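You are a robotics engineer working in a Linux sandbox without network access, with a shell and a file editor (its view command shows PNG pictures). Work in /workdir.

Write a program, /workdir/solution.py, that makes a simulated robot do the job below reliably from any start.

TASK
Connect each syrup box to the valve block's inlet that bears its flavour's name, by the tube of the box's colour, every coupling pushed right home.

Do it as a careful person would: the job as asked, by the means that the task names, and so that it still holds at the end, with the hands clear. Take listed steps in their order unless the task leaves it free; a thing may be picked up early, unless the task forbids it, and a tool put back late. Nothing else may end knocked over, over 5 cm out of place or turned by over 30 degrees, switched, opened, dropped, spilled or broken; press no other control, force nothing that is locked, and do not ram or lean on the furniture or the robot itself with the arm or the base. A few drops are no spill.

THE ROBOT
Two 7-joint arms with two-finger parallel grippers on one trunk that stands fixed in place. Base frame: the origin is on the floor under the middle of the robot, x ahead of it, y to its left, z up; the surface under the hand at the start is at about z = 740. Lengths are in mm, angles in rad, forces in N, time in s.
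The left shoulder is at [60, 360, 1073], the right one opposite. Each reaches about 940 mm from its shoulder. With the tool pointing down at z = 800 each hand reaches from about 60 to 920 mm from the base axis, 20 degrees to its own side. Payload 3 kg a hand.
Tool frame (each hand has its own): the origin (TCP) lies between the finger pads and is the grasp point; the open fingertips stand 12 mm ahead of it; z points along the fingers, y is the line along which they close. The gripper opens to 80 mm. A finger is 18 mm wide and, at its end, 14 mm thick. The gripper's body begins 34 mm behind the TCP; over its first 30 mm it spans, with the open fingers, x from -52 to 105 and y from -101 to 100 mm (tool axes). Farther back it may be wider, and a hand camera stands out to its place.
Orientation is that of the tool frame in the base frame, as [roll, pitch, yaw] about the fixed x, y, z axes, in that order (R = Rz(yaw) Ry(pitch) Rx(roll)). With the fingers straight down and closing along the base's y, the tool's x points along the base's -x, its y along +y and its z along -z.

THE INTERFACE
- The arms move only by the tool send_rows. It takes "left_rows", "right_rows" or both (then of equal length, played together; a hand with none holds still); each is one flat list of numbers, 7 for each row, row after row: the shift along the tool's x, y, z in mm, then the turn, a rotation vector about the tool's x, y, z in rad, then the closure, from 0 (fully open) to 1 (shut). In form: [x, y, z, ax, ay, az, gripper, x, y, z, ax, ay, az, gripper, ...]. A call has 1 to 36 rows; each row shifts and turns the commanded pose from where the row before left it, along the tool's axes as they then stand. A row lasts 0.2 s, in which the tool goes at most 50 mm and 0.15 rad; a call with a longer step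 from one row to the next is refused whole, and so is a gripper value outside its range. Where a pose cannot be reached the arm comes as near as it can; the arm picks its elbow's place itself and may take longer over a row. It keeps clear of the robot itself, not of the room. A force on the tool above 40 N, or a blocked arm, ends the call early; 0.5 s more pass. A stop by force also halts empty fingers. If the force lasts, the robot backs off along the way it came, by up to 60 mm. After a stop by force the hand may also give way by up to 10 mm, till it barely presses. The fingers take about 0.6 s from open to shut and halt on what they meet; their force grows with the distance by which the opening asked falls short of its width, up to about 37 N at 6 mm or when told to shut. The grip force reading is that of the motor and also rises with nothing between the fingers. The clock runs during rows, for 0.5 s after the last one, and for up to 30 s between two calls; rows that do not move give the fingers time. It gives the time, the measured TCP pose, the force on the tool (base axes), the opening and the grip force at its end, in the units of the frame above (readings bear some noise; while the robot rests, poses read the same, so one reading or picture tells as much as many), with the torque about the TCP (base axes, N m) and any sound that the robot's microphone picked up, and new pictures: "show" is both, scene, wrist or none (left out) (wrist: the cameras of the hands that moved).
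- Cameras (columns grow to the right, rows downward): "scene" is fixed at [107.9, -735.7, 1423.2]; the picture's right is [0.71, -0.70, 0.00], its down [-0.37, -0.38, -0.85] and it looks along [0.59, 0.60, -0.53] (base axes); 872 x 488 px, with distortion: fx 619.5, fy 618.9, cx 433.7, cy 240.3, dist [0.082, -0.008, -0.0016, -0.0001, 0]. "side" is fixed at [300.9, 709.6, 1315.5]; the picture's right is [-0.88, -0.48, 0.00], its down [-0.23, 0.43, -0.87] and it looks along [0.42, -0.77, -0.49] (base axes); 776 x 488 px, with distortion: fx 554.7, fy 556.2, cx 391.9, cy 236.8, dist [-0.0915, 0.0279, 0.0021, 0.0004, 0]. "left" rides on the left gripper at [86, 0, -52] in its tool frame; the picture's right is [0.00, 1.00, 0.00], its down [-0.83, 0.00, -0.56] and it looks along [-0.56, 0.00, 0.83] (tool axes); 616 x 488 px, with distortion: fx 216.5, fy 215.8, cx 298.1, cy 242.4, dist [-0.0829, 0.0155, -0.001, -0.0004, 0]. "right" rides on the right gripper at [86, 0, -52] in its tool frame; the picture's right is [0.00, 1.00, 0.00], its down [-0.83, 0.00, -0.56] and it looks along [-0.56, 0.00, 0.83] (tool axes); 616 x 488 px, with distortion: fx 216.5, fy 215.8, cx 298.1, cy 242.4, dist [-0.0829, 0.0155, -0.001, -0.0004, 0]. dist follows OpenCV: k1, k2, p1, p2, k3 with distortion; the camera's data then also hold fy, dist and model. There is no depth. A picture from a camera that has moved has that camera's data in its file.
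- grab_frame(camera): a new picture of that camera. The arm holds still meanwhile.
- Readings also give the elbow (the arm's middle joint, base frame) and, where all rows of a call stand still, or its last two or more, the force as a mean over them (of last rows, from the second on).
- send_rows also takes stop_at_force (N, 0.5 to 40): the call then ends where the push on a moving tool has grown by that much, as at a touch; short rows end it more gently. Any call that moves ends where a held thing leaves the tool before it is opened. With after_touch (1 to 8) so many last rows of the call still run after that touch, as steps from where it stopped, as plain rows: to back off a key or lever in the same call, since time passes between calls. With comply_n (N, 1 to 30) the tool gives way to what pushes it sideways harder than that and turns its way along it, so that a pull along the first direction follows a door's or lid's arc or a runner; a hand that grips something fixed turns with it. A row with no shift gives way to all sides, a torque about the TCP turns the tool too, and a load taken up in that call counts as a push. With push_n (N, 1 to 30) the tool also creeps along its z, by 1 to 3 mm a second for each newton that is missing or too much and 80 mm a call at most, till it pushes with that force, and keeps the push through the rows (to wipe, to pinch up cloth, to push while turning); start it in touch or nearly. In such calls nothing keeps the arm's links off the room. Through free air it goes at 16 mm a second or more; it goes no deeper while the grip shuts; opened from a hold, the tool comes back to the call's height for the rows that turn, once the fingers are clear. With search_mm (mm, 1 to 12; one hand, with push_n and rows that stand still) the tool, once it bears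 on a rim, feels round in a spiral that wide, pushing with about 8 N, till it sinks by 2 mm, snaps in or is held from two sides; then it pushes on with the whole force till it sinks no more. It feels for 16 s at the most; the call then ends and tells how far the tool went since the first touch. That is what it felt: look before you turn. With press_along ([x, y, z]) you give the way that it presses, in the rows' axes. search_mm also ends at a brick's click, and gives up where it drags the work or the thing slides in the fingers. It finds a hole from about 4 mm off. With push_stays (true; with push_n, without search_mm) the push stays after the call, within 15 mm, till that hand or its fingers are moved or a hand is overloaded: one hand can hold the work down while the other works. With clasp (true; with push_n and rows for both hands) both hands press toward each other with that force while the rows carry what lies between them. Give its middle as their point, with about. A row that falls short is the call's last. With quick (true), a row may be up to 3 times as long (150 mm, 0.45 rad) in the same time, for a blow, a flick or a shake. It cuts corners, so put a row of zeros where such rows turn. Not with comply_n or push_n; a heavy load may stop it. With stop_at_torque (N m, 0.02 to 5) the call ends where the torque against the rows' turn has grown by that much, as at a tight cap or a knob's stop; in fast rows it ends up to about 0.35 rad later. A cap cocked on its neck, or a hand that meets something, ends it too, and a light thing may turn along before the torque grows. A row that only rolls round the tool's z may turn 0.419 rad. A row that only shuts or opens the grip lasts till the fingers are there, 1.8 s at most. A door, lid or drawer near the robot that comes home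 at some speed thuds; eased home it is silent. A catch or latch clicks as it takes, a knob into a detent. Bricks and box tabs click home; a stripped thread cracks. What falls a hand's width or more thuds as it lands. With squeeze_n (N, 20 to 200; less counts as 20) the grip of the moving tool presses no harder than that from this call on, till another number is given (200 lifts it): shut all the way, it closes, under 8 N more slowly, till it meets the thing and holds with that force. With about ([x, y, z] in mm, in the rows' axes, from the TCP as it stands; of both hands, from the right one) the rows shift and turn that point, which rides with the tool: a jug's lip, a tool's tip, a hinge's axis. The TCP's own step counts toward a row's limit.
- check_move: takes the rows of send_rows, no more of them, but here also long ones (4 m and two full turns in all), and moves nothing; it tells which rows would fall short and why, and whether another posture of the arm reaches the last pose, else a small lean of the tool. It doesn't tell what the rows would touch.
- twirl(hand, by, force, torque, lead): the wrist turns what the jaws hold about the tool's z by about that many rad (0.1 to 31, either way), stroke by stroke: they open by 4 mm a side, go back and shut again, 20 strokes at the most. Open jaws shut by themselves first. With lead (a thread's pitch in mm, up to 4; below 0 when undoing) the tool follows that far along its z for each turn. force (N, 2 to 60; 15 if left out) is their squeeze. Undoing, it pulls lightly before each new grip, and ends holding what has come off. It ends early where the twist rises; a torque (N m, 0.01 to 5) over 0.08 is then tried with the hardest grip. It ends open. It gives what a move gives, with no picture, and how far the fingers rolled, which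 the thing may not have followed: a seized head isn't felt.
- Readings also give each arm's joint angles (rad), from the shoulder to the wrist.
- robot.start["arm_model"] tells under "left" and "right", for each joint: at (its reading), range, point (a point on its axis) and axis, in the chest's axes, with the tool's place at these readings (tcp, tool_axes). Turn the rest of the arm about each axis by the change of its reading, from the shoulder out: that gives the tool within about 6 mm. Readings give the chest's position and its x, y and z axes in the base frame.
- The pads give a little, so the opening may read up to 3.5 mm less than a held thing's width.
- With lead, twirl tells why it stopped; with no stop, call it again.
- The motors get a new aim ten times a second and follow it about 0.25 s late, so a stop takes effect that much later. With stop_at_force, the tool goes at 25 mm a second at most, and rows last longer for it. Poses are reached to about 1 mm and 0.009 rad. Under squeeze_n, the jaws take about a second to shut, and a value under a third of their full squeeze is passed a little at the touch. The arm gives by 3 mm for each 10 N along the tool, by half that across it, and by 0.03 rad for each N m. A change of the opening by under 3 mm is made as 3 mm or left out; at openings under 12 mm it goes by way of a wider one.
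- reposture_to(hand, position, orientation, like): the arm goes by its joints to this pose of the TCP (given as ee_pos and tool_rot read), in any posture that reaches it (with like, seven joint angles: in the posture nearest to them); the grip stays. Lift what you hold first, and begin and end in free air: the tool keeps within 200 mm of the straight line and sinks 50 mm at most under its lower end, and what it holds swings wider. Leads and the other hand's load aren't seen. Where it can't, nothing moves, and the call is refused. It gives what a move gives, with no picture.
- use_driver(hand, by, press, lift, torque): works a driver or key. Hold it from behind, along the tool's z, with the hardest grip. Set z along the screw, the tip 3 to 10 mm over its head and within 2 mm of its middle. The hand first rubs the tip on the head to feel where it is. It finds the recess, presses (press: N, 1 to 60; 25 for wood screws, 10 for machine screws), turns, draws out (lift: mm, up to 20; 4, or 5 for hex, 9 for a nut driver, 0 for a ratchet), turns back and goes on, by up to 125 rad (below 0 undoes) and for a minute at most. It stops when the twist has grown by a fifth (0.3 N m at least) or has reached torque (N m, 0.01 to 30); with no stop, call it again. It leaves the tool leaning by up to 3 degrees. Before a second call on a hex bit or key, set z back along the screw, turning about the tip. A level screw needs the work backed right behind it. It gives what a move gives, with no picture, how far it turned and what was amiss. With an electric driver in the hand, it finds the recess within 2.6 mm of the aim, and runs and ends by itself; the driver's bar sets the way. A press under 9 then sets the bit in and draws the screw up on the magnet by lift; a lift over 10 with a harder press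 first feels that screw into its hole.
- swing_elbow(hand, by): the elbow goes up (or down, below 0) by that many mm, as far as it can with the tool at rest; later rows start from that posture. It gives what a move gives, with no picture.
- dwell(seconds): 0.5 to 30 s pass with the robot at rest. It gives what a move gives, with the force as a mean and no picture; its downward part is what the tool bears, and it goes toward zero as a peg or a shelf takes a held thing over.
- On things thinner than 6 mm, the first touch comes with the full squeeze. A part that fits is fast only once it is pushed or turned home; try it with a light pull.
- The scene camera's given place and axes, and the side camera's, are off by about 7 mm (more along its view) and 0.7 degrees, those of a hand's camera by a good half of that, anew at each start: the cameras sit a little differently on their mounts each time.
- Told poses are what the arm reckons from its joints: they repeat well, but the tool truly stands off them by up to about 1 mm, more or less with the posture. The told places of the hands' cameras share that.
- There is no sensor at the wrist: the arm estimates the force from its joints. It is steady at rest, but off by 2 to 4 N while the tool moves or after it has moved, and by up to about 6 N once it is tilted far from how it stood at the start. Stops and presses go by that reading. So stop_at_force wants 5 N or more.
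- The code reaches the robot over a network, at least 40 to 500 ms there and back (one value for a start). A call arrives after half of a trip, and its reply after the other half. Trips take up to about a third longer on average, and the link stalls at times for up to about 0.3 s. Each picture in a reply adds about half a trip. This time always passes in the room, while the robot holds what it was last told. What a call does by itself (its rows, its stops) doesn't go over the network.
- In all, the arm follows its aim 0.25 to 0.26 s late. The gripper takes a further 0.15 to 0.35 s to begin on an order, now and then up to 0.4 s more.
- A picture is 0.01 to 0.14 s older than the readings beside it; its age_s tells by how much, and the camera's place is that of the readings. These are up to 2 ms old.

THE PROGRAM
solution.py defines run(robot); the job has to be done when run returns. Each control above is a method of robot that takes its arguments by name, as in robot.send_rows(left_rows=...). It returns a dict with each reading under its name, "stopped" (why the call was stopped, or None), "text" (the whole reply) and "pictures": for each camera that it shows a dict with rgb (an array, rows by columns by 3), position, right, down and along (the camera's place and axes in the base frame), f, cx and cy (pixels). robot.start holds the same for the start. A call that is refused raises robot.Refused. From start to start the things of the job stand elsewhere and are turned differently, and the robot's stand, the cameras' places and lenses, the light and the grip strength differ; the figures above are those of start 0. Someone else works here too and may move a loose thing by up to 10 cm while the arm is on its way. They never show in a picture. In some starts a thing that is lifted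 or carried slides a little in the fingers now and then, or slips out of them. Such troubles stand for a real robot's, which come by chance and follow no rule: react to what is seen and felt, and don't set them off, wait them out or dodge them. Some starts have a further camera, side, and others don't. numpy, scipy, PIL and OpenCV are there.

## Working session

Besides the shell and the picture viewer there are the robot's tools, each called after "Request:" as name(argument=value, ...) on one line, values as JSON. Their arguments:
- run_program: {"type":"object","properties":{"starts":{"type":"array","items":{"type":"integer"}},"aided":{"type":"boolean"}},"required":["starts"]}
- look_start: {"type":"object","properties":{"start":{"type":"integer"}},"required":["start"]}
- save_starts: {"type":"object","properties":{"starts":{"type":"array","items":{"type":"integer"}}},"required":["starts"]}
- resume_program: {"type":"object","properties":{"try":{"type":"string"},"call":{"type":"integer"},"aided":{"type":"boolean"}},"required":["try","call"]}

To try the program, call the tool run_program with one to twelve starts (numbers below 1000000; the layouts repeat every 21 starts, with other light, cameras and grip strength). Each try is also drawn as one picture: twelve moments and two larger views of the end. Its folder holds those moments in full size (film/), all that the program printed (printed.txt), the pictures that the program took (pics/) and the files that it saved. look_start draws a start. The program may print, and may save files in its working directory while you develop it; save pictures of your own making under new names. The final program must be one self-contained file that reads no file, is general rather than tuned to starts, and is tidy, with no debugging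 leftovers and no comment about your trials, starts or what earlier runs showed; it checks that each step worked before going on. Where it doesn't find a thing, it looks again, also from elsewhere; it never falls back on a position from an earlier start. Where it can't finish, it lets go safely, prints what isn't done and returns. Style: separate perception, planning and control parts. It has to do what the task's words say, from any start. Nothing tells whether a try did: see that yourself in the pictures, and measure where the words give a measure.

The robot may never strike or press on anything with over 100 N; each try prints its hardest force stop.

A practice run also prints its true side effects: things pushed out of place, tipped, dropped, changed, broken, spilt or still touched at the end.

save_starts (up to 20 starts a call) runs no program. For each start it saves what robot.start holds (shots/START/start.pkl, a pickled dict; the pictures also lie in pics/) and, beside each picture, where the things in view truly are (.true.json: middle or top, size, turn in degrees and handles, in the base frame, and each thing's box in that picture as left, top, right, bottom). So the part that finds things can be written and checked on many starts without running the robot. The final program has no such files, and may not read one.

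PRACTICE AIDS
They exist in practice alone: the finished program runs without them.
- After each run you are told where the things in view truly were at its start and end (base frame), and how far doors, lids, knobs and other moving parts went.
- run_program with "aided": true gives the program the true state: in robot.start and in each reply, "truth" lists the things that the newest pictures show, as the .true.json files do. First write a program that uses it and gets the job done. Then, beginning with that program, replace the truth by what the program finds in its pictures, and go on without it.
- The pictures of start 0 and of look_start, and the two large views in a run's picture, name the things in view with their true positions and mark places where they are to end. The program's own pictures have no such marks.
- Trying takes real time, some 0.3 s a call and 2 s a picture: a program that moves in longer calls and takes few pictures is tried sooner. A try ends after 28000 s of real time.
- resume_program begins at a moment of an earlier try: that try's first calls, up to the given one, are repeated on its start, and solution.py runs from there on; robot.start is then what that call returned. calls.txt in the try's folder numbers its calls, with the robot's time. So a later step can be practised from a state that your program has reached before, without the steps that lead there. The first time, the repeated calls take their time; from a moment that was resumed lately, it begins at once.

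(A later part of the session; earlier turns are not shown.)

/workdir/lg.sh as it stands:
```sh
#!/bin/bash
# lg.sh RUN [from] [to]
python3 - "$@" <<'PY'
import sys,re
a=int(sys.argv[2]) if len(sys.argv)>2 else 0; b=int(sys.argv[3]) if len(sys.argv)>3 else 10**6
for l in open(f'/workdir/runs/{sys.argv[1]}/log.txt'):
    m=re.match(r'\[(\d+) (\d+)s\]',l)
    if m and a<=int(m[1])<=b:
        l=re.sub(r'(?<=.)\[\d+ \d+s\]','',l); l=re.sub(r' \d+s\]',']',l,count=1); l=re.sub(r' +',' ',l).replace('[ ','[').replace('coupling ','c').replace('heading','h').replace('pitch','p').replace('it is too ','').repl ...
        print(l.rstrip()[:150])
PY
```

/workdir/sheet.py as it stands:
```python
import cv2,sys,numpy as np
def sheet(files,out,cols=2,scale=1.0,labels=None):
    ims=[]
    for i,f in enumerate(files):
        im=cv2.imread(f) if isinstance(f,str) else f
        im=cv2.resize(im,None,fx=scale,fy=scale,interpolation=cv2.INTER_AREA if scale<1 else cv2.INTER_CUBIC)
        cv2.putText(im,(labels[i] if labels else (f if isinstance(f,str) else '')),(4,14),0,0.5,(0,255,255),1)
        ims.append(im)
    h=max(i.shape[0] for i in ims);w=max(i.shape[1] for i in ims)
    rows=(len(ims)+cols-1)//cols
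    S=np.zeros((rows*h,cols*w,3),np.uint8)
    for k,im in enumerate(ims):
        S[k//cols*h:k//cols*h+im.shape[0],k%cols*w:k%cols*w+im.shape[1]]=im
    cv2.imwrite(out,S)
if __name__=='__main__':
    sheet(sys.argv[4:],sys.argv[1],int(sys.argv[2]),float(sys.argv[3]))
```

Request:
run_program(starts=[21,25,37,22,49,31,34,40], aided=true)

```text
start 21: the program ran to its end; ended at 1327 s after 518 calls; force stops 2, the hardest at 40 N; side effects: none; picture: runs/027_start21/film.png
truly, at the start (base frame, mm): red tube middle [730.0, 8.0, 744.0]; red coupling middle [718.0, 281.0, 748.0], turned 100.0 degrees; red coupling middle [769.0, -263.0, 748.0], turned 71.0 degrees; yellow tube middle [654.0, -217.0, 744.0]; yellow coupling middle [610.0, 52.0, 748.0], turned 9.0 degrees; yellow coupling middle [711.0, -484.0, 748.0], turned 50.0 degrees; green tube middle [773.0, -106.0, 744.0]; green coupling middle [749.0, 167.0, 748.0], turned 91.0 degrees; green coupling middle [794.0, -379.0, 748.0], turned 15.0 degrees; blue tube middle [698.0, -114.0, 744.0]; blue coupling middle [702.0, 160.0, 748.0], turned 43.0 degrees; blue coupling middle [711.0, -387.0, 748.0], turned 48.0 degrees; purple tube middle [649.0, 3.0, 744.0]; purple coupling middle [635.0, 276.0, 748.0], turned 17.0 degrees; purple coupling middle [643.0, -271.0, 748.0], turned -95.0 degrees; lime syrup box middle [880.0, 80.0, 840.0], turned -90.0 degrees
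truly, at the end (base frame, mm): red tube middle [686.0, 158.0, 773.0]; red coupling middle [784.0, -15.0, 792.0], turned 79.0 degrees; red coupling middle [825.0, 314.0, 792.0], turned -31.0 degrees; yellow tube middle [667.0, 61.0, 767.0]; yellow coupling middle [783.0, -100.0, 792.0], turned 71.0 degrees; yellow coupling middle [791.0, 212.0, 792.0], turned 144.0 degrees; green tube middle [659.0, -36.0, 764.0]; green coupling middle [779.0, 108.0, 792.0], turned 51.0 degrees; green coupling middle [784.0, -184.0, 792.0], turned 140.0 degrees; blue tube middle [652.0, -172.0, 764.0]; blue coupling middle [788.0, -281.0, 792.0], turned 86.0 degrees; blue coupling middle [784.0, -58.0, 792.0], turned -154.0 degrees; purple tube middle [667.0, -269.0, 769.0]; purple coupling middle [813.0, -392.0, 792.0], turned 84.0 degrees; purple coupling middle [784.0, -142.0, 792.0], turned 173.0 degrees
[455] MISHAP the left arm was stopped: stopped in row 5 (left hand): the force on the tool passe

start 25: the program ran to its end; ended at 1557 s after 606 calls; force stops 0; side effects: none; picture: runs/027_start25/film.png
truly, at the start (base frame, mm): red tube middle [732.0, 126.0, 744.0]; red coupling middle [734.0, 400.0, 748.0], turned 98.0 degrees; red coupling middle [751.0, -147.0, 748.0], turned 58.0 degrees; yellow tube middle [605.0, 45.0, 744.0]; yellow coupling middle [591.0, 316.0, 748.0], turned -1.0 degrees; yellow coupling middle [662.0, -222.0, 748.0], turned 155.0 degrees; green tube middle [767.0, -11.0, 744.0]; green coupling middle [771.0, 263.0, 748.0], turned 76.0 degrees; green coupling middle [762.0, -285.0, 748.0], turned 16.0 degrees; blue tube middle [706.0, -38.0, 744.0]; blue coupling middle [692.0, 236.0, 748.0], turned 58.0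 degrees; blue coupling middle [723.0, -311.0, 748.0], turned 67.0 degrees; purple tube middle [626.0, 79.0, 746.0]; purple coupling middle [680.0, 348.0, 748.0], turned 18.0 degrees; purple coupling middle [575.0, -190.0, 748.0], turned -139.0 degrees; berry syrup box middle [873.0, -251.0, 840.0], turned -91.0 degrees
truly, at the end (base frame, mm): red tube middle [658.0, 291.0, 768.0]; red coupling middle [784.0, 134.0, 792.0], turned 69.0 degrees; red coupling middle [767.0, 475.0, 792.0], turned 121.0 degrees; yellow tube middle [666.0, 200.0, 767.0]; yellow coupling middle [784.0, 50.0, 792.0], turned 69.0 degrees; yellow coupling middle [798.0, 344.0, 792.0], turned 163.0 degrees; green tube middle [654.0, 98.0, 765.0]; green coupling middle [784.0, -34.0, 792.0], turned 77.0 degrees; green coupling middle [784.0, 230.0, 792.0], turned 153.0 degrees; blue tube middle [651.0, -28.0, 766.0]; blue coupling middle [784.0, 92.0, 792.0], turned -88.0 degrees; blue coupling middle [785.0, -130.0, 792.0], turned 124.0 degrees; purple tube middle [650.0, -121.0, 772.0]; purple coupling middle [779.0, -250.0, 792.0], turned 93.0 degrees; purple coupling middle [783.0, 8.0, 792.0], turned 106.0 degrees; cola syrup box middle [860.0, 508.0, 840.0], turned -70.0 degrees
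[293] MISHAP the tube slipped out of the fingers

start 37: the program ran to its end; ended at 1607 s after 561 calls; force stops 1, the hardest at 40 N; side effects: w berry tube a on the floor; w berry tube b on the floor; picture: runs/027_start37/film.png
truly, at the start (base frame, mm): red tube middle [736.0, 98.0, 744.0]; red coupling middle [753.0, 371.0, 748.0], turned 91.0 degrees; red coupling middle [718.0, -176.0, 748.0], turned 5.0 degrees; yellow tube middle [608.0, -101.0, 744.0]; yellow coupling middle [616.0, 173.0, 748.0], turned 7.0 degrees; yellow coupling middle [595.0, -374.0, 748.0], turned 56.0 degrees; green tube middle [760.0, -106.0, 744.0]; green coupling middle [755.0, 168.0, 748.0], turned 97.0 degrees; green coupling middle [764.0, -380.0, 748.0], turned 10.0 degrees; blue tube middle [696.0, -147.0, 744.0]; blue coupling middle [701.0, 127.0, 748.0], turned 23.0 degrees; blue coupling middle [690.0, -421.0, 748.0], turned 12.0 degrees; purple tube middle [631.0, 11.0, 746.0]; purple coupling middle [680.0, 280.0, 748.0], turned -2.0 degrees; purple coupling middle [537.0, -243.0, 748.0], turned -180.0 degrees; lagoon syrup box middle [880.0, -230.0, 840.0], turned -90.0 degrees
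truly, at the end (base frame, mm): red tube middle [662.0, 197.0, 767.0]; red coupling middle [784.0, 34.0, 792.0], turned 79.0 degrees; red coupling middle [783.0, 350.0, 792.0], turned 103.0 degrees; yellow tube middle [658.0, 96.0, 766.0]; yellow coupling middle [783.0, -50.0, 792.0], turned 72.0 degrees; yellow coupling middle [784.0, 240.0, 792.0], turned 107.0 degrees; green tube middle [657.0, 1.0, 764.0]; green coupling middle [787.0, 131.0, 792.0], turned 69.0 degrees; green coupling middle [784.0, -134.0, 792.0], turned -100.0 degrees; blue tube middle [651.0, -127.0, 765.0]; blue coupling middle [787.0, -230.0, 792.0], turned 81.0 degrees; blue coupling middle [783.0, -8.0, 792.0], turned -123.0 degrees; purple tube middle [477.0, 195.0, 4.0]; purple coupling middle [254.0, 88.0, 9.0], turned 93.0 degrees; purple coupling middle [581.0, 423.0, 9.0], turned -8.0 degrees
[62] MISHAP the coupling is not where it was expected
[147] MISHAP the tube slipped out of the fingers
[376] MISHAP no loose end of the tube is in sight
[390] MISHAP no loose end of the tube is in sight
[405] MISHAP no loose end of the tube is in sight
[421] MISHAP no loose end of the tube is in sight
[436] MISHAP no loose end of the tube is in sight
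[452] MISHAP no loose end of the tube is in sight
[561] Not done: the tube of box 5 from the left is not in its box.
[561] Not done: the tube of box 5 from the left is not in its inlet.

start 22: the program ran to its end; ended at 2504 s after 920 calls; force stops 3, the hardest at 40 N; side effects: none; picture: runs/027_start22/film.png
truly, at the start (base frame, mm): red tube middle [733.0, 67.0, 744.0]; red coupling middle [746.0, 340.0, 748.0], turned 90.0 degrees; red coupling middle [720.0, -207.0, 748.0], turned 6.0 degrees; yellow tube middle [618.0, -88.0, 744.0]; yellow coupling middle [573.0, 182.0, 748.0], turned 11.0 degrees; yellow coupling middle [661.0, -359.0, 748.0], turned -175.0 degrees; green tube middle [762.0, -54.0, 744.0]; green coupling middle [760.0, 220.0, 748.0], turned 87.0 degrees; green coupling middle [762.0, -328.0, 748.0], turned 9.0 degrees; blue tube middle [707.0, -56.0, 744.0]; blue coupling middle [705.0, 218.0, 748.0], turned 22.0 degrees; blue coupling middle [707.0, -331.0, 748.0], turned 13.0 degrees; purple tube middle [662.0, 11.0, 744.0]; purple coupling middle [656.0, 285.0, 748.0], turned 4.0 degrees; purple coupling middle [670.0, -263.0, 748.0], turned 171.0 degrees; tonic syrup box middle [880.0, 240.0, 840.0], turned -90.0 degrees
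truly, at the end (base frame, mm): red tube middle [675.0, 200.0, 768.0]; red coupling middle [782.0, 31.0, 792.0], turned 83.0 degrees; red coupling middle [807.0, 351.0, 792.0], turned 124.0 degrees; yellow tube middle [662.0, 94.0, 766.0]; yellow coupling middle [787.0, -53.0, 792.0], turned 73.0 degrees; yellow coupling middle [786.0, 242.0, 792.0], turned 104.0 degrees; green tube middle [659.0, -8.0, 764.0]; green coupling middle [784.0, 130.0, 792.0], turned 40.0 degrees; green coupling middle [789.0, -137.0, 792.0], turned -105.0 degrees; blue tube middle [669.0, -128.0, 765.0]; blue coupling middle [819.0, -231.0, 792.0], turned 84.0 degrees; blue coupling middle [786.0, -11.0, 792.0], turned 169.0 degrees; purple tube middle [683.0, -210.0, 769.0]; purple coupling middle [787.0, -95.0, 792.0], turned -107.0 degrees; purple coupling middle [840.0, -340.0, 792.0], turned 85.0 degrees
[425] MISHAP the coupling did not take in the port
[499] MISHAP the tube slipped out of the fingers
[546] MISHAP the port is not where it was
[624] MISHAP the coupling did not take in the port
[701] MISHAP the coupling did not take in the port
[849] MISHAP the coupling did not take in the port

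start 49: the program ran to its end; ended at 2039 s after 734 calls; force stops 5, the hardest at 40 N; side effects: none; picture: runs/027_start49/film.png
truly, at the start (base frame, mm): red tube middle [732.0, 63.0, 744.0]; red coupling middle [739.0, 337.0, 748.0], turned 93.0 degrees; red coupling middle [724.0, -211.0, 748.0], turned 7.0 degrees; yellow tube middle [608.0, -111.0, 744.0]; yellow coupling middle [570.0, 160.0, 748.0], turned 26.0 degrees; yellow coupling middle [643.0, -383.0, 748.0], turned 164.0 degrees; green tube middle [757.0, -89.0, 744.0]; green coupling middle [765.0, 185.0, 748.0], turned 94.0 degrees; green coupling middle [747.0, -363.0, 748.0], turned 7.0 degrees; blue tube middle [699.0, -48.0, 744.0]; blue coupling middle [696.0, 226.0, 748.0], turned 25.0 degrees; blue coupling middle [701.0, -322.0, 748.0], turned 13.0 degrees; purple tube middle [630.0, 67.0, 745.0]; purple coupling middle [658.0, 339.0, 748.0], turned 1.0 degrees; purple coupling middle [564.0, -197.0, 748.0], turned -114.0 degrees; tonic syrup box middle [880.0, 240.0, 840.0], turned -90.0 degrees
truly, at the end (base frame, mm): red tube middle [710.0, 207.0, 767.0]; red coupling middle [784.0, 34.0, 792.0], turned 77.0 degrees; red coupling middle [871.0, 357.0, 791.0], turned -139.0 degrees; yellow tube middle [696.0, 108.0, 770.0]; yellow coupling middle [784.0, -50.0, 792.0], turned 75.0 degrees; yellow coupling middle [854.0, 242.0, 792.0], turned 107.0 degrees; green tube middle [657.0, -2.0, 762.0]; green coupling middle [786.0, 131.0, 792.0], turned 5.0 degrees; green coupling middle [784.0, -134.0, 792.0], turned -109.0 degrees; blue tube middle [651.0, -123.0, 765.0]; blue coupling middle [786.0, -229.0, 792.0], turned 51.0 degrees; blue coupling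 middle [783.0, -8.0, 792.0], turned -154.0 degrees; purple tube middle [653.0, -225.0, 767.0]; purple coupling middle [786.0, -339.0, 792.0], turned 82.0 degrees; purple coupling middle [784.0, -92.0, 792.0], turned -97.0 degrees
[512] MISHAP the coupling did not take in the port
[575] MISHAP the port is not where it was
[658] MISHAP the coupling did not take in the port

start 31: the program ran to its end; ended at 1450 s after 509 calls; force stops 0; side effects: w berry tube a on the floor; w berry tube b on the floor; picture: runs/027_start31/film.png
truly, at the start (base frame, mm): red tube middle [723.0, 58.0, 744.0]; red coupling middle [723.0, 332.0, 748.0], turned 97.0 degrees; red coupling middle [722.0, -216.0, 748.0], turned 9.0 degrees; yellow tube middle [603.0, -19.0, 744.0]; yellow coupling middle [571.0, 253.0, 748.0], turned 8.0 degrees; yellow coupling middle [633.0, -292.0, 748.0], turned -178.0 degrees; green tube middle [759.0, -92.0, 744.0]; green coupling middle [768.0, 182.0, 748.0], turned 85.0 degrees; green coupling middle [748.0, -366.0, 748.0], turned 7.0 degrees; blue tube middle [673.0, -14.0, 746.0]; blue coupling middle [637.0, 257.0, 748.0], turned -169.0 degrees; blue coupling middle [711.0, -285.0, 748.0], turned 8.0 degrees; purple tube middle [674.0, 39.0, 747.0]; purple coupling middle [677.0, 313.0, 748.0], turned -3.0 degrees; purple coupling middle [663.0, -233.0, 748.0], turned 173.0 degrees; tonic syrup box middle [880.0, 240.0, 840.0], turned -90.0 degrees
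truly, at the end (base frame, mm): red tube middle [661.0, 193.0, 770.0]; red coupling middle [784.0, 34.0, 792.0], turned 75.0 degrees; red coupling middle [783.0, 350.0, 792.0], turned 108.0 degrees; yellow tube middle [658.0, 96.0, 770.0]; yellow coupling middle [784.0, -50.0, 792.0], turned 81.0 degrees; yellow coupling middle [784.0, 240.0, 792.0], turned 99.0 degrees; green tube middle [654.0, 1.0, 765.0]; green coupling middle [784.0, 130.0, 792.0], turned -89.0 degrees; green coupling middle [783.0, -134.0, 792.0], turned -91.0 degrees; blue tube middle [649.0, -122.0, 766.0]; blue coupling middle [785.0, -231.0, 792.0], turned 87.0 degrees; blue coupling middle [783.0, -8.0, 792.0], turned 92.0 degrees; purple tube middle [504.0, -530.0, 5.0]; purple coupling middle [257.0, -499.0, 9.0], turned -119.0 degrees; purple coupling middle [727.0, -407.0, 9.0], turned 132.0 degrees
[334] MISHAP the coupling is not where it was expected
[348] MISHAP no loose end of the tube is in sight
[364] MISHAP no loose end of the tube is in sight
[379] MISHAP no loose end of the tube is in sight
[395] MISHAP no loose end of the tube is in sight
[410] MISHAP no loose end of the tube is in sight
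[509] Not done: the tube of box 5 from the left is not in its box.
[509] Not done: the tube of box 5 from the left is not in its inlet.

start 34: the program ran to its end; ended at 1697 s after 599 calls; force stops 1, the hardest at 40 N; side effects: w tonic tube a on the floor; w tonic tube b on the floor; picture: runs/027_start34/film.png
truly, at the start (base frame, mm): red tube middle [729.0, 27.0, 744.0]; red coupling middle [735.0, 301.0, 748.0], turned 93.0 degrees; red coupling middle [722.0, -247.0, 748.0], turned 7.0 degrees; yellow tube middle [654.0, -111.0, 744.0]; yellow coupling middle [640.0, 162.0, 748.0], turned 4.0 degrees; yellow coupling middle [666.0, -385.0, 748.0], turned 178.0 degrees; green tube middle [753.0, -76.0, 744.0]; green coupling middle [768.0, 197.0, 748.0], turned 93.0 degrees; green coupling middle [736.0, -350.0, 748.0], turned 6.0 degrees; blue tube middle [705.0, -89.0, 744.0]; blue coupling middle [706.0, 185.0, 748.0], turned 24.0 degrees; blue coupling middle [704.0, -363.0, 748.0], turned 13.0 degrees; purple tube middle [611.0, -34.0, 744.0]; purple coupling middle [608.0, 240.0, 748.0], turned 4.0 degrees; purple coupling middle [617.0, -308.0, 748.0], turned 170.0 degrees; tonic syrup box middle [880.0, 190.0, 840.0], turned -90.0 degrees
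truly, at the end (base frame, mm): red tube middle [675.0, 139.0, 769.0]; red coupling middle [784.0, -16.0, 792.0], turned -102.0 degrees; red coupling middle [808.0, 305.0, 791.0], turned -74.0 degrees; yellow tube middle [547.0, -234.0, 4.0]; yellow coupling middle [276.0, -214.0, 9.0], turned 77.0 degrees; yellow coupling middle [819.0, -208.0, 9.0], turned -81.0 degrees; green tube middle [655.0, -53.0, 765.0]; green coupling middle [783.0, 80.0, 792.0], turned 45.0 degrees; green coupling middle [784.0, -184.0, 792.0], turned -98.0 degrees; blue tube middle [658.0, -176.0, 766.0]; blue coupling middle [799.0, -284.0, 792.0], turned 87.0 degrees; blue coupling middle [784.0, -58.0, 792.0], turned -176.0 degrees; purple tube middle [669.0, -268.0, 767.0]; purple coupling middle [817.0, -395.0, 792.0], turned 76.0 degrees; purple coupling middle [783.0, -142.0, 792.0], turned -165.0 degrees
[347] MISHAP the coupling did not take in the port
[368] MISHAP no loose end of the tube is in sight
[383] MISHAP no loose end of the tube is in sight
[398] MISHAP no loose end of the tube is in sight
[413] MISHAP no loose end of the tube is in sight
[427] MISHAP no loose end of the tube is in sight
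[599] Not done: the tube of box 2 from the left is not in its box.
[599] Not done: the tube of box 2 from the left is not in its inlet.

start 40: the program ran to its end; ended at 1856 s after 672 calls; force stops 6, the hardest at 40 N; side effects: none; picture: runs/027_start40/film.png
truly, at the start (base frame, mm): red tube middle [720.0, -3.0, 744.0]; red coupling middle [716.0, 271.0, 748.0], turned 93.0 degrees; red coupling middle [723.0, -277.0, 748.0], turned 9.0 degrees; yellow tube middle [637.0, 9.0, 744.0]; yellow coupling middle [635.0, 283.0, 748.0], turned 2.0 degrees; yellow coupling middle [636.0, -265.0, 748.0], turned 176.0 degrees; green tube middle [752.0, -85.0, 744.0]; green coupling middle [752.0, 189.0, 748.0], turned 86.0 degrees; green coupling middle [749.0, -359.0, 748.0], turned 9.0 degrees; blue tube middle [689.0, -125.0, 744.0]; blue coupling middle [691.0, 149.0, 748.0], turned 38.0 degrees; blue coupling middle [684.0, -400.0, 748.0], turned 33.0 degrees; purple tube middle [673.0, 40.0, 744.0]; purple coupling middle [679.0, 314.0, 748.0], turned 15.0 degrees; purple coupling middle [654.0, -234.0, 748.0], turned 66.0 degrees; lagoon syrup box middle [880.0, -280.0, 840.0], turned -90.0 degrees
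truly, at the end (base frame, mm): red tube middle [662.0, 193.0, 744.0]; red coupling middle [673.0, 467.0, 749.0], turned 1.0 degrees; red coupling middle [670.0, -81.0, 749.0], turned -177.0 degrees; yellow tube middle [657.0, 46.0, 769.0]; yellow coupling middle [784.0, -100.0, 792.0], turned 56.0 degrees; yellow coupling middle [782.0, 191.0, 792.0], turned 53.0 degrees; green tube middle [655.0, -53.0, 765.0]; green coupling middle [783.0, 80.0, 792.0], turned 60.0 degrees; green coupling middle [784.0, -184.0, 792.0], turned -122.0 degrees; blue tube middle [650.0, -175.0, 765.0]; blue coupling middle [785.0, -280.0, 792.0], turned 83.0 degrees; blue coupling middle [783.0, -58.0, 792.0], turned -132.0 degrees; purple tube middle [564.0, -145.0, 689.0]; purple coupling middle [472.0, -145.0, 459.0], turned -17.0 degrees; purple coupling middle [784.0, -142.0, 792.0], turned 104.0 degrees; cola syrup box middle [855.0, 379.0, 840.0], turned -120.0 degrees
[130] MISHAP the coupling is not where it was expected
[314] MISHAP the coupling is not where it was expected
[329] MISHAP no loose end of the tube is in sight
[345] MISHAP no loose end of the tube is in sight
[360] MISHAP no loose end of the tube is in sight
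[376] MISHAP no loose end of the tube is in sight
[391] MISHAP no loose end of the tube is in sight
[419] MISHAP the tube slipped out of the fingers
[528] MISHAP the left arm was stopped: stopped in row 9 (left hand): the force on the tool passe
[553] MISHAP the left arm was stopped: stopped in row 10 (left hand): the force on the tool pass
[578] MISHAP the left arm was stopped: stopped in row 16 (left hand): the force on the tool pass
[602] MISHAP the left arm was stopped: stopped in row 11 (left hand): the force on the tool pass
[628] MISHAP the left arm was stopped: stopped in row 16 (left hand): the force on the tool pass
[652] MISHAP the left arm was stopped: stopped in row 14 (left hand): the force on the tool pass
[672] Not done: the tube of box 1 from the left is not in its box.
[672] Not done: the tube of box 1 from the left is not in its inlet.
[672] Not done: the tube of box 5 from the left is not in its box.
```

```bash
cd /workdir; for s in 21 25 37 22 49 31 34 40; do echo "--- $s"; ./lg.sh 027_start$s | grep -E "found|STOP|THUD|looked" | cut -c1-170; done
```

```text
--- 21
[138] found 9.9 off [-0 0.2 -1.5] 9.9/-12 10.9/-11 11.9/-11 15.6/-4! 16.2/-8 16.2/-2 16.1/5 16.2/-5 16.2/-2 True
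[188] found 10.3 off [0 0.5 3.3] 10.7/-10 11.8/-10 15.5/-6! 16.2/-6 16.2/0 16.1/6 16.3/-7 16.3/-1 True
[239] found 11.2 off [0 0.2 0.1] 11.4/-10 12.6/-11 15.6/-6! 16.4/-8 16.4/0 16.3/6 16.4/-7 16.4/-0 True
[266] found 10.8 off [0 0.4 -0.1] 11.2/-11 12.1/-10 15.4/-7! 15.7/-9 15.7/0 15.7/6 15.9/-8 15.8/-1 True
[308] found 8.9 off [0 0.4 -1.8] 9.0/-11 10.6/-10 11.6/-14 14.8/-5! 14.8/-9 14.8/-4 14.7/8 14.8/-7 14.8/-1 True
[339] found 10.9 off [0 0.5 0.6] 11.0/-11 12.0/-11 14.4/-10 17.2/-6! 17.2/-9 17.2/-2 17.1/6 17.1/-6 17.1/-2 True
[379] found 9.8 off [0 0.6 0.5] 10.1/-10 11.3/-11 13.4/-7 15.8/-10! 15.8/-10 15.7/-3 15.6/7 15.6/-6 15.6/-3 True
[408] found 11.4 off [0 0.6 -0.1] 11.5/-10 12.0/-13 12.4/-14 13.0/-14 16.8/-10! 17.3/-10 17.3/-0 17.3/6 17.3/-3 17.2/-4 True
[447] STOP stopped in row 8 (left hand): the force on the tool passed its limit at 40 N (the readings are from after the
[452] found 5.0 off [0 2.2 -6.5] 5.0/-10 6.0/-8 6.9/-14 7.7/-15 9.5/-11 10.5/-20 11.3/-18 12.1/-19 13.4/-16 19.0/-0! 19.0/-5 19.1/-5 18.9/9 19.1/-7 19
[455] STOP stopped in row 5 (left hand): the force on the tool passed its limit at 40 N (the readings are from after the
[474] box looked for 0 True Port(centre=array([832.9, 311.9, 792.9]), on_box=True, h=-0.034906585039886584, plugged=False)
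[501] found 10.7 off [0 0.8 0.4] 10.8/-12 11.1/-9 12.5/-21 12.3/-10 13.8/-16 14.3/-19 15.6/-15 20.7/-5! 20.8/-11 20.7/-3 19.9/8 20.0/-4 20.1/-2 True
--- 25
[195] found 11.4 off [0 0.8 0.2] 11.9/-11 12.4/-10 14.6/-8 18.5/-4! 18.5/-9 18.5/-3 18.5/6 18.5/-7 18.5/0 True
[240] found 10.9 off [0 -0.3 -0.5] 11.4/-9 12.7/-9 16.5/-4! 17.1/-7 17.1/-2 17.1/5 17.1/-5 17.1/-2 True
[293] THUD
[347] found 10.1 off [0 -0.5 0.5] 10.2/-9 11.5/-9 14.0/-9 15.9/-10! 15.9/-10 15.9/-1 15.8/5 15.8/-3 15.8/-4 True
[391] found 10.6 off [0 0.4 -0.5] 10.8/-10 11.7/-10 13.7/-11 17.7/-5! 17.7/-9 17.7/-1 17.6/6 17.7/-8 17.6/0 True
[429] found 10.7 off [0 -0.5 -0 ] 11.1/-12 12.1/-10 14.6/-7 16.5/-10! 16.5/-10 16.5/-1 16.4/7 16.5/-7 16.5/-3 True
[459] found 10.7 off [0 -0.3 -0.2] 10.8/-9 12.5/-10 16.4/-7! 16.4/-7 16.4/-0 16.4/6 16.4/-6 16.4/-0 True
[494] found 11.8 off [-0 0.9 0.5] 12.0/-9 13.0/-10 16.2/-8! 16.2/-8 16.1/-4 16.0/7 16.0/-5 16.0/-1 True
[524] found 11.4 off [0 0.1 0.5] 11.5/-8 12.9/-11 15.6/-8 18.9/-6! 19.0/-11 19.0/1 18.9/6 19.0/-6 19.0/-4 True
[560] found 10.6 off [-0 0.6 1.2] 10.7/-9 12.2/-11 14.2/-6 16.6/-12! 16.6/-10 16.6/-3 16.5/6 16.5/-5 16.5/-5 True
[589] found 6.4 off [-1.2 2 -0.2] 7.9/-7 9.6/-3 11.2/-14 12.3/-12 13.6/-12 15.4/-14 20.7/-5 21.7/-4 21.9/-14 20.8/12 16.6/-7 16.6/-1 True
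--- 37
[53] THUD
[131] found 10.8 off [0 -0.4 -0.6] 10.8/-10 12.3/-10 13.3/-11 17.1/-7 20.2/-7! 20.2/-12 20.2/2 20.1/6 20.1/-9 20.1/1 True
[146] STOP stopped in row 1 (right hand): the force on the tool passed its limit at 40 N (the readings are from after the
[226] found 11.4 off [0 0.7 0 ] 11.6/-8 13.5/-8 17.0/-4! 17.5/-7 17.5/-2 17.5/7 17.7/-8 17.7/-2 True
[278] found 10.9 off [0 0.2 -1 ] 11.1/-10 12.6/-8 16.5/-5! 16.6/-10 16.6/-3 16.5/7 16.6/-4 16.6/-0 True
[310] found 12.3 off [0 0.3 -0.2] 12.4/-12 12.9/-9 14.1/-12 17.2/-8 21.2/-6! 21.3/-11 21.3/-2 21.3/7 21.2/-2 21.3/-1 True
[346] found 11.2 off [0 1.3 -0.1] 11.2/-9 12.2/-11 15.9/-7! 16.0/-8 16.0/-3 15.9/7 15.9/-6 15.9/-0 True
[374] found 11.0 off [0 -0.2 0.3] 11.0/-9 12.5/-10 16.1/-4! 16.5/-8 16.5/-1 16.5/6 16.5/-6 16.5/-2 True
[503] found 10.2 off [0 0 -1.2] 10.4/-9 11.4/-9 14.5/-7 16.8/-11! 16.8/-10 16.7/1 16.7/3 False
[516] found 11.1 off [-0 -0.1 0.1] 11.2/-9 12.8/-11 16.8/-4! 16.9/-11 16.9/-2 16.9/7 16.9/-5 16.9/0 True
[544] found 10.8 off [0 0.1 0.5] 11.0/-9 12.4/-8 15.4/-6! 16.4/-9 16.4/-3 16.3/8 16.4/-7 16.4/-1 True
--- 22
[126] found 11.2 off [0 0.2 0.3] 11.4/-8 13.0/-11 16.5/-3! 17.0/-9 17.0/-2 16.9/7 17.0/-7 17.0/0 True
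[204] found 10.4 off [0 0.4 -0.5] 10.6/-9 12.1/-10 15.7/-4! 16.0/-7 16.0/-2 16.0/6 16.1/-5 16.1/-1 True
[256] found 10.1 off [0 0.5 -1.2] 10.3/-10 11.1/-9 12.0/-12 15.7/-5! 15.8/-12 15.8/1 15.7/6 15.8/-7 15.8/-2 True
[285] found 10.2 off [0 0 -0.6] 10.4/-7 14.0/-7 17.1/-6! 17.1/-8 17.1/0 17.1/4 17.1/-7 17.1/1 True
[327] found 11.0 off [0 0.1 -1.3] 11.2/-9 12.7/-9 16.6/-3! 17.0/-8 17.0/-2 16.9/8 16.9/-8 16.9/3 True
[359] found 11.3 off [0 0.3 0.2] 11.4/-10 12.4/-11 15.1/-8 18.9/-6! 19.0/-11 19.0/1 18.9/8 18.9/-6 18.9/-1 True
[402] found 3.6 off [0 6.4 -1.6] 3.7/-13 3.8/-12 4.2/-13 4.8/-13 6.0/-17 6.8/-17 7.6/-17 8.4/-20 9.6/-19 11.7/-18 13.7/-22 13.6/-11 13.2/-5 10.4/-1 Fa
[419] STOP stopped in row 2 (right hand): the force on the tool passed its limit at 40 N (the readings are from after the
[421] STOP stopped in row 3 (right hand): the force on the tool passed its limit at 40 N (the readings are from after the
[425] found 13.5 off [0 5.6 -2.4] 13.6/-12 13.8/-15 14.0/-15 14.7/-16 15.6/-16 16.6/-17 18.4/-15 20.5/-13 21.2/-1 24.3/-15 25.5/-1 25.7/-6 25.5/-2 24.
[486] found 12.1 off [0 0.5 -2.6] 12.1/-10 12.9/-11 14.0/-11 15.1/-17 18.4/-8! 18.4/-11 18.4/-2 18.3/7 18.3/-6 18.3/-1 True
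[497] STOP stopped in row 1 (right hand): the force on the tool passed its limit at 40 N (the readings are from after the
[542] found 9.9 off [0 0.4 -1.8] 10.1/-8 12.2/-9 14.5/-7 17.4/-10 19.8/-8 23.3/-10 23.3/-10 22.8/-1 21.7/2 False
[573] box looked for 4 True Port(centre=array([807.2, -342.4, 792.2]), on_box=True, h=-0.06981317007977318, plugged=False)
[603] found 9.6 off [0 0.4 -1.6] 9.6/-10 11.1/-12 12.3/-11 14.4/-11 16.5/-13 18.4/-11 21.1/-12 21.1/-12 21.1/-3 18.7/2 False
[624] found 11.3 off [-0 -0.1 -1.5] 11.6/-10 13.2/-9 15.1/-13 16.5/-12 18.1/-11 20.2/-13 22.9/-13 22.8/-9 22.5/-4 20.4/3 False
[651] box looked for 4 True Port(centre=array([825.1, -342.4, 792.2]), on_box=True, h=-0.08726646259971647, plugged=False)
[678] found 9.5 off [0 0.2 -0.6] 10.0/-8 11.2/-13 12.4/-11 14.0/-10 16.1/-12 18.5/-15 20.5/-13 20.5/-11 20.1/-2 18.2/3 False
[701] found 11.1 off [0 0.2 -0.4] 11.5/-11 12.3/-11 14.0/-12 15.2/-12 17.3/-10 20.3/-15 22.0/-12 24.6/-13 24.6/-9 24.3/-5 22.3/3 False
[729] box looked for 4 True Port(centre=array([845.5, -342.1, 792.6]), on_box=True, h=-0.09599310885968812, plugged=False)
[759] found 11.3 off [0.1 0.5 -0.2] 11.5/-8 12.8/-14 13.6/-13 14.6/-13 16.4/-15 19.3/-10 22.6/-7! 22.6/-10 22.6/-4 22.3/8 22.3/-6 22.3/-0 True
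[797] found 11.2 off [0 0.1 -0.1] 11.5/-11 12.1/-11 12.8/-12 15.9/-7! 15.9/-9 15.9/-2 15.9/3 14.2/-5 14.2/-4 True
[828] found 11.4 off [0 -0 0.7] 11.4/-8 13.0/-12 14.6/-13 16.2/-11 18.3/-10 21.4/-12 24.0/-11 24.0/-11 23.1/-2 21.8/1 False
[849] found 13.4 off [0 0.2 -0.4] 13.6/-10 14.9/-10 16.5/-11 18.8/-11 21.4/-9 23.9/-11 26.9/-12 26.9/-9 26.4/-2 25.0/2 False
[875] box looked for 0 True Port(centre=array([817.5, 351.2, 792.8]), on_box=True, h=-0.017453292519943295, plugged=False)
[903] found 10.8 off [0 0.1 -0.5] 11.1/-11 11.9/-11 12.7/-10 17.5/-5! 17.5/-7 17.5/-3 17.4/7 17.5/-8 17.5/-0 True
--- 49
[129] found 10.0 off [0 -0.4 -0.1] 10.0/-10 11.4/-12 13.5/-9 16.5/-6! 16.5/-11 16.5/0 16.5/7 16.5/-4 16.5/-4 True
[174] found 9.4 off [0 -0.6 1.1] 9.7/-9 11.1/-10 14.1/-5! 15.1/-8 15.1/-2 15.0/8 15.2/-8 15.2/0 True
[230] found 9.4 off [0 -0.6 -0.9] 9.5/-10 10.7/-10 11.6/-15 12.8/-11 15.9/-11! 16.0/-6 15.9/-2 15.9/3 False
[246] found 10.2 off [0 -1.2 -0.1] 10.3/-10 11.3/-8 15.0/-6! 15.1/-9 15.0/-2 15.0/7 15.0/-8 15.0/-1 True
[284] found 9.8 off [0 -0.9 -0.5] 9.8/-12 10.9/-10 14.0/-7 17.2/-8! 17.3/-9 17.2/-1 17.2/6 17.2/-6 17.2/-1 True
[324] found 9.1 off [0 -0.1 -1.6] 9.3/-10 10.5/-7 11.6/-12 15.3/-7! 15.3/-7 15.3/-2 15.3/6 15.4/-8 15.3/1 True
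[355] found 10.2 off [0 0.1 0 ] 10.4/-12 10.9/-9 12.0/-14 15.0/-7! 15.1/-10 15.1/-2 15.0/6 15.1/-4 15.0/-2 True
[392] found 10.0 off [0 -0.9 0.4] 10.2/-10 11.2/-10 13.7/-8 16.0/-11! 16.0/-7 15.9/-3 15.9/6 15.9/-6 15.9/1 True
[417] found 10.3 off [0 -0.3 -0.1] 10.7/-10 11.8/-11 14.7/-7 18.5/-4! 18.6/-8 18.6/-2 18.6/5 18.6/-3 18.6/-2 True
[455] found 10.8 off [0 -0.2 -1.3] 10.8/-11 11.5/-12 12.1/-12 15.7/-6! 15.7/-10 15.7/-3 15.6/8 15.7/-6 15.7/-1 True
[485] STOP stopped in row 4 (left hand): the force on the tool passed its limit at 40 N (the readings are from after the
[489] found 4.3 off [-0.4 2.7 -0.7] 5.2/-8 8.6/-4 9.9/-12 10.7/-14 11.2/-17 11.8/-17 12.6/-18 13.6/-20 14.3/-18 15.6/-5 15.5/-11 15.5/0 13.7/4 False
[504] STOP stopped in row 8 (left hand): the force on the tool passed its limit at 40 N (the readings are from after the
[506] STOP stopped in row 4 (left hand): the force on the tool passed its limit at 40 N (the readings are from after the
[512] found 13.2 off [0.1 -0.3 0.5] 13.2/-11 13.5/-11 14.5/-15 14.7/-17 15.1/-15 16.7/1 19.1/-12 20.4/-2 23.8/-9 28.4/-11 28.5/-8 28.6/0 28.5/4 False
[539] box looked for 0 True Port(centre=array([847.2, 352.5, 792.4]), on_box=True, h=0.16580627893946132, plugged=False)
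[571] found 11.7 off [-0.6 3.6 1.8] 11.7/-8 12.9/-11 14.5/-9 17.3/-10 19.7/-11 22.2/-12 24.9/-9 24.9/-9 24.6/-2 23.9/2 False
[602] box looked for 0 True Port(centre=array([858.7, 357 , 792.7]), on_box=True, h=0.13962634015954636, plugged=False)
[627] STOP stopped in row 9 (left hand): the force on the tool passed its limit at 40 N (the readings are from after the
[628] STOP stopped in row 5 (left hand): the force on the tool passed its limit at 40 N (the readings are from after the
[633] found 10.9 off [-0 0.1 -0.1] 11.1/-10 12.1/-10 13.2/-12 15.2/-11 17.6/-12 18.2/-1 20.0/-0 23.4/-9 23.4/-10 23.0/-0 22.3/1 False
[658] found 11.5 off [-0.1 0.5 -0.5] 11.7/-11 12.6/-13 13.1/-29 11.8/-8 13.4/-12 15.0/-18 16.5/-13 18.5/-15 21.2/-14 24.6/-13 24.5/-10 24.2/-2 22.3/1 
[684] box looked for 0 True Port(centre=array([880.3, 359.4, 792.7]), on_box=True, h=0.12217304763960307, plugged=False)
[717] found 10.4 off [-0.1 0.4 0.5] 10.4/-11 11.4/-9 13.8/-9 15.8/-12 17.7/-12 19.9/-13 22.4/-14 22.4/-11 22.3/2 21.3/5 18.4/-5 18.4/-0 True
--- 31
[131] found 11.1 off [0 0.2 -0.1] 11.5/-10 12.5/-12 16.0/-5! 16.0/-6 16.0/-3 15.9/5 16.0/-7 16.0/-2 True
[176] found 11.6 off [0 0.3 -0.4] 11.9/-10 12.9/-9 15.3/-9 18.2/-8! 18.2/-8 18.2/-3 18.2/3 False
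[192] found 12.6 off [0 0.3 -0.3] 13.0/-11 13.7/-11 16.8/-4! 16.9/-7 16.9/-3 16.9/8 16.9/-5 16.9/-5 True
[210] THUD
[229] found 11.6 off [0 1 0.2] 11.7/-9 13.2/-10 16.5/-7! 16.7/-9 16.7/-0 16.6/5 16.7/-7 16.7/-1 True
[257] found 12.1 off [0 -0.1 -0.1] 12.3/-9 13.7/-13 14.8/-12 18.1/-7! 18.1/-8 18.1/-4 18.1/7 18.1/-6 18.1/2 True
[295] found 10.5 off [-0 -0.3 0.1] 10.9/-11 11.7/-10 15.2/-3! 15.7/-8 15.7/-0 15.7/5 15.7/-8 15.7/-0 True
[327] found 10.8 off [0 0.5 1 ] 11.0/-10 12.4/-9 16.3/-6! 16.6/-10 16.6/-1 16.5/7 16.5/-7 16.5/-1 True
[461] found 10.4 off [-0 -0.2 0.3] 10.5/-10 11.4/-8 15.3/-4! 15.6/-8 15.6/-1 15.6/7 15.8/-7 15.8/-2 True
[492] found 10.9 off [0 1.2 0 ] 11.2/-10 12.6/-11 16.0/-6! 16.0/-8 16.0/-4 15.9/7 16.0/-4 16.0/-0 True
--- 34
[130] found 9.7 off [0 -0.7 -0.2] 9.9/-10 11.4/-11 14.6/-4! 14.7/-8 14.7/-2 14.7/6 14.7/-7 14.7/-2 True
[179] found 10.8 off [0 -0.1 0.4] 11.3/-10 12.6/-11 15.2/-9 17.3/-8! 17.3/-10 17.2/-2 17.1/9 17.2/-8 17.2/0 True
[230] found 10.9 off [-0 0.7 0.2] 11.1/-10 12.2/-12 12.6/-13 16.3/-7! 16.3/-9 16.3/-1 16.2/5 16.3/-4 16.2/-1 True
[276] found 10.4 off [0 -0.6 -0.4] 10.6/-10 11.9/-12 13.9/-8 17.0/-5! 17.1/-10 17.0/-3 17.0/6 17.0/-3 17.0/-3 True
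[330] found 10.6 off [0 -0.1 -0 ] 10.7/-11 11.9/-11 14.3/-7 16.3/-10! 16.4/-12 16.3/2 16.2/4 False
[347] found 10.4 off [0 -0.5 -0 ] 10.7/-11 11.5/-9 13.8/-7 16.1/-9! 16.1/-9 16.1/1 16.0/4 False
[357] THUD
[474] found 10.6 off [-0 0.3 0 ] 10.9/-9 12.0/-9 15.3/-7! 15.3/-9 15.3/-3 15.2/7 15.2/-7 15.2/1 True
[510] found 4.2 off [-0.6 -2.9 -2.4] 5.2/-7 8.8/-5 9.2/-13 10.0/-14 10.8/-15 11.8/-19 12.6/-19 14.7/-14 18.9/-6! 19.1/-11 19.1/-2 19.0/10 19.1/-9 19.1
[544] found 10.9 off [-0 1.1 -0.2] 11.0/-10 11.6/-11 12.9/-10 16.2/-10! 16.2/-8 16.2/-3 16.1/7 16.2/-5 16.1/-1 True
[573] STOP stopped in row 5 (left hand): the force on the tool passed its limit at 40 N (the readings are from after the
[580] found 4.7 off [-0.5 2.4 -1.5] 5.1/-8 6.7/-11 9.3/-9 9.8/-12 10.8/-14 11.6/-17 12.7/-21 13.3/-14 15.1/-17 15.3/-3 19.2/-10 19.4/-9 19.6/1 19.5/4 
[598] box looked for 1 True Port(centre=array([810.2, 190.9, 792.3]), on_box=True, h=-0.03490658503988659, plugged=False)
--- 40
[123] found 10.4 off [0 -0.7 -0.4] 10.6/-9 12.1/-13 15.2/-6! 15.5/-8 15.5/-2 15.4/8 15.5/-8 15.5/-0 True
[208] found 10.8 off [-0 -0.5 0.6] 11.0/-11 11.8/-10 14.8/-8 16.6/-11! 16.6/-11 16.6/0 16.5/6 16.6/-6 16.6/-1 True
[247] found 10.4 off [-0 -0.4 -1.1] 10.7/-8 12.0/-10 15.0/-5! 15.1/-8 15.1/-3 15.0/8 15.2/-7 15.2/1 True
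[274] found 9.9 off [0 -0.5 0.2] 10.1/-12 11.0/-10 14.3/-6 17.0/-8! 17.0/-8 17.0/-1 16.9/8 17.0/-9 17.0/0 True
[309] found 10.4 off [0 0.5 2.1] 10.4/-10 11.9/-9 13.1/-13 16.8/-5! 16.8/-8 16.8/-1 16.8/4 16.8/-5 16.8/-0 True
[418] THUD
[489] found 10.8 off [-0 -0.3 -0.8] 11.1/-10 12.3/-11 15.9/-3! 16.2/-11 16.2/1 16.0/7 16.2/-12 16.1/2 True
[521] found 9.9 off [0 -0.3 -0.2] 10.0/-9 11.6/-11 14.0/-7 16.6/-10! 16.8/-12 16.5/0 16.3/4 13.8/-5 13.8/-5 True
[528] STOP stopped in row 9 (left hand): the force on the tool passed its limit at 40 N (the readings are from after the
[548] box looked for 0 False Port(centre=array([761.1, 300.9, 792.5]), on_box=True, h=0.13962634015954636, plugged=False)
[553] STOP stopped in row 10 (left hand): the force on the tool passed its limit at 40 N (the readings are from after the
[571] box looked for 0 False Port(centre=array([761.1, 300.9, 792.5]), on_box=True, h=0.13962634015954636, plugged=False)
[578] STOP stopped in row 16 (left hand): the force on the tool passed its limit at 40 N (the readings are from after the
[597] box looked for 0 False Port(centre=array([761.1, 300.9, 792.5]), on_box=True, h=0.13962634015954636, plugged=False)
[602] STOP stopped in row 11 (left hand): the force on the tool passed its limit at 40 N (the readings are from after the
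[621] box looked for 0 False Port(centre=array([761.1, 300.9, 792.5]), on_box=True, h=0.13962634015954636, plugged=False)
[628] STOP stopped in row 16 (left hand): the force on the tool passed its limit at 40 N (the readings are from after the
[647] box looked for 0 False Port(centre=array([761.1, 300.9, 792.5]), on_box=True, h=0.13962634015954636, plugged=False)
[652] STOP stopped in row 14 (left hand): the force on the tool passed its limit at 40 N (the readings are from after the
[670] box looked for 0 False Port(centre=array([761.1, 300.9, 792.5]), on_box=True, h=0.13962634015954636, plugged=False)
```

```bash
cd /workdir; cat > pic.py <<'E'
# pic.py RUN call_from call_to [n] [scale]: pictures taken between those calls (by time)
import glob,os,sys,json,re
from sheet import sheet
D='runs/'+sys.argv[1]; a,b=int(sys.argv[2]),int(sys.argv[3]); n=int(sys.argv[4]) if len(sys.argv)>4 else 6; sc=float(sys.argv[5]) if len(sys.argv)>5 else 0.7
num=lambda f:int(os.path.basename(f).split('_')[0])
fs=sorted(glob.glob(D+'/pics/*.png'),key=num)
calls=[l.split() for l in open(D+'/calls.txt')]
print(len(calls),num(fs[-1]))
sel=[f for f in fs if a<=num(f)<=b]
print([os.path.basename(f)[:-4] for f in sel])
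if len(sel)>n: sel=[sel[round(i*(len(sel)-1)/(n-1))] for i in range(n)]
sheet(sel,'view/a.jpg',3,sc,[os.path.basename(f) for f in sel])
E
./lg.sh 027_start37 0 150 | cut -c1-130; python3 pic.py 027_start37 50 80; ls runs/027_start37/film
```

```text
[24] saved
[24] [794.7 -50.5 792.7] [544.7 585.7 -610.5] [2, 2, 2, 2, 2]
[24] == tube 2
[29] c0 at [753 366.6 748.7], h 84 p 0: near the row
[30] -> [677 505] False by [-90 20]
[34] grip [0.3 -0.1 -0.9] [-0.4 0.1 2.1] 28.1
[42] c0 at [675.9 503.7 748.7], h 96 p 0: None
[45] c1 at [616.4 168.7 748.7], h 87 p 0: None
[46] -> [629 395] False by [-90 0]
[50] grip [0.6 0.1 -1.2] [-0.4 0 2.6] 28.1
[53] THUD
[58] c1 at [629 395 748.7], h 87 p 0: None
[62] MISHAP the cis not where it was expected
[77] == tube 2
[81] c0 at [675.8 503.7 748.7], h 96 p 0: None
[84] c1 at [628.8 395.2 748.7], h 87 p 0: None
[88] c3 at [690.2 -417.5 748.7], h -90 p 0: near the row
[88] saved
[92] c2 at [754.8 163.4 748.7], h 89 p 0: near the row
[93] -> [659 163] False by [-90 20]
[98] grip [-0.2 -0.5 -0.7] [-1.6 0 2.6] 28.1
[106] c2 at [658.1 163.4 748.7], h 100 p 0: None
[112] grip [0.3 -0.2 -0.1] [-0.2 -0.3 1.3] 14.9
[114] port off by [0.9 -0.5 0 ]
[131] found 10.8 off [0 -0.4 -0.6] 10.8/-10 12.3/-10 13.3/-11 17.1/-7 20.2/-7! 20.2/-12 20.2/2 20.1/6 20.1/-9 20.1/1 True
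[133] saved
[141] c2 at [721.3 -216.5 751.3], h -37 p -2: no room fingers
[142] -> [647 -217] False by [83 26]
[146] STOP stopped in row 1 (right hand): the force on the tool passed its limit at 40 N (the readings are from after the
[146] grip [0.1 0.4 -0.2] [-0.5 -0.8 4.2] 32.3
[147] MISHAP the tube slipped out of the fingers
561 615
['055_left', '056_left', '057_left', '059_left', '061_left', '062_left', '065_left', '076_left', '077_left', '079_left']
00_0s.png
01_38s.png
02_97s.png
03_164s.png
04_248s.png
05_344s.png
06_504s.png
07_703s.png
08_925s.png
09_1177s.png
10_1377s.png
11_1607s.png
```

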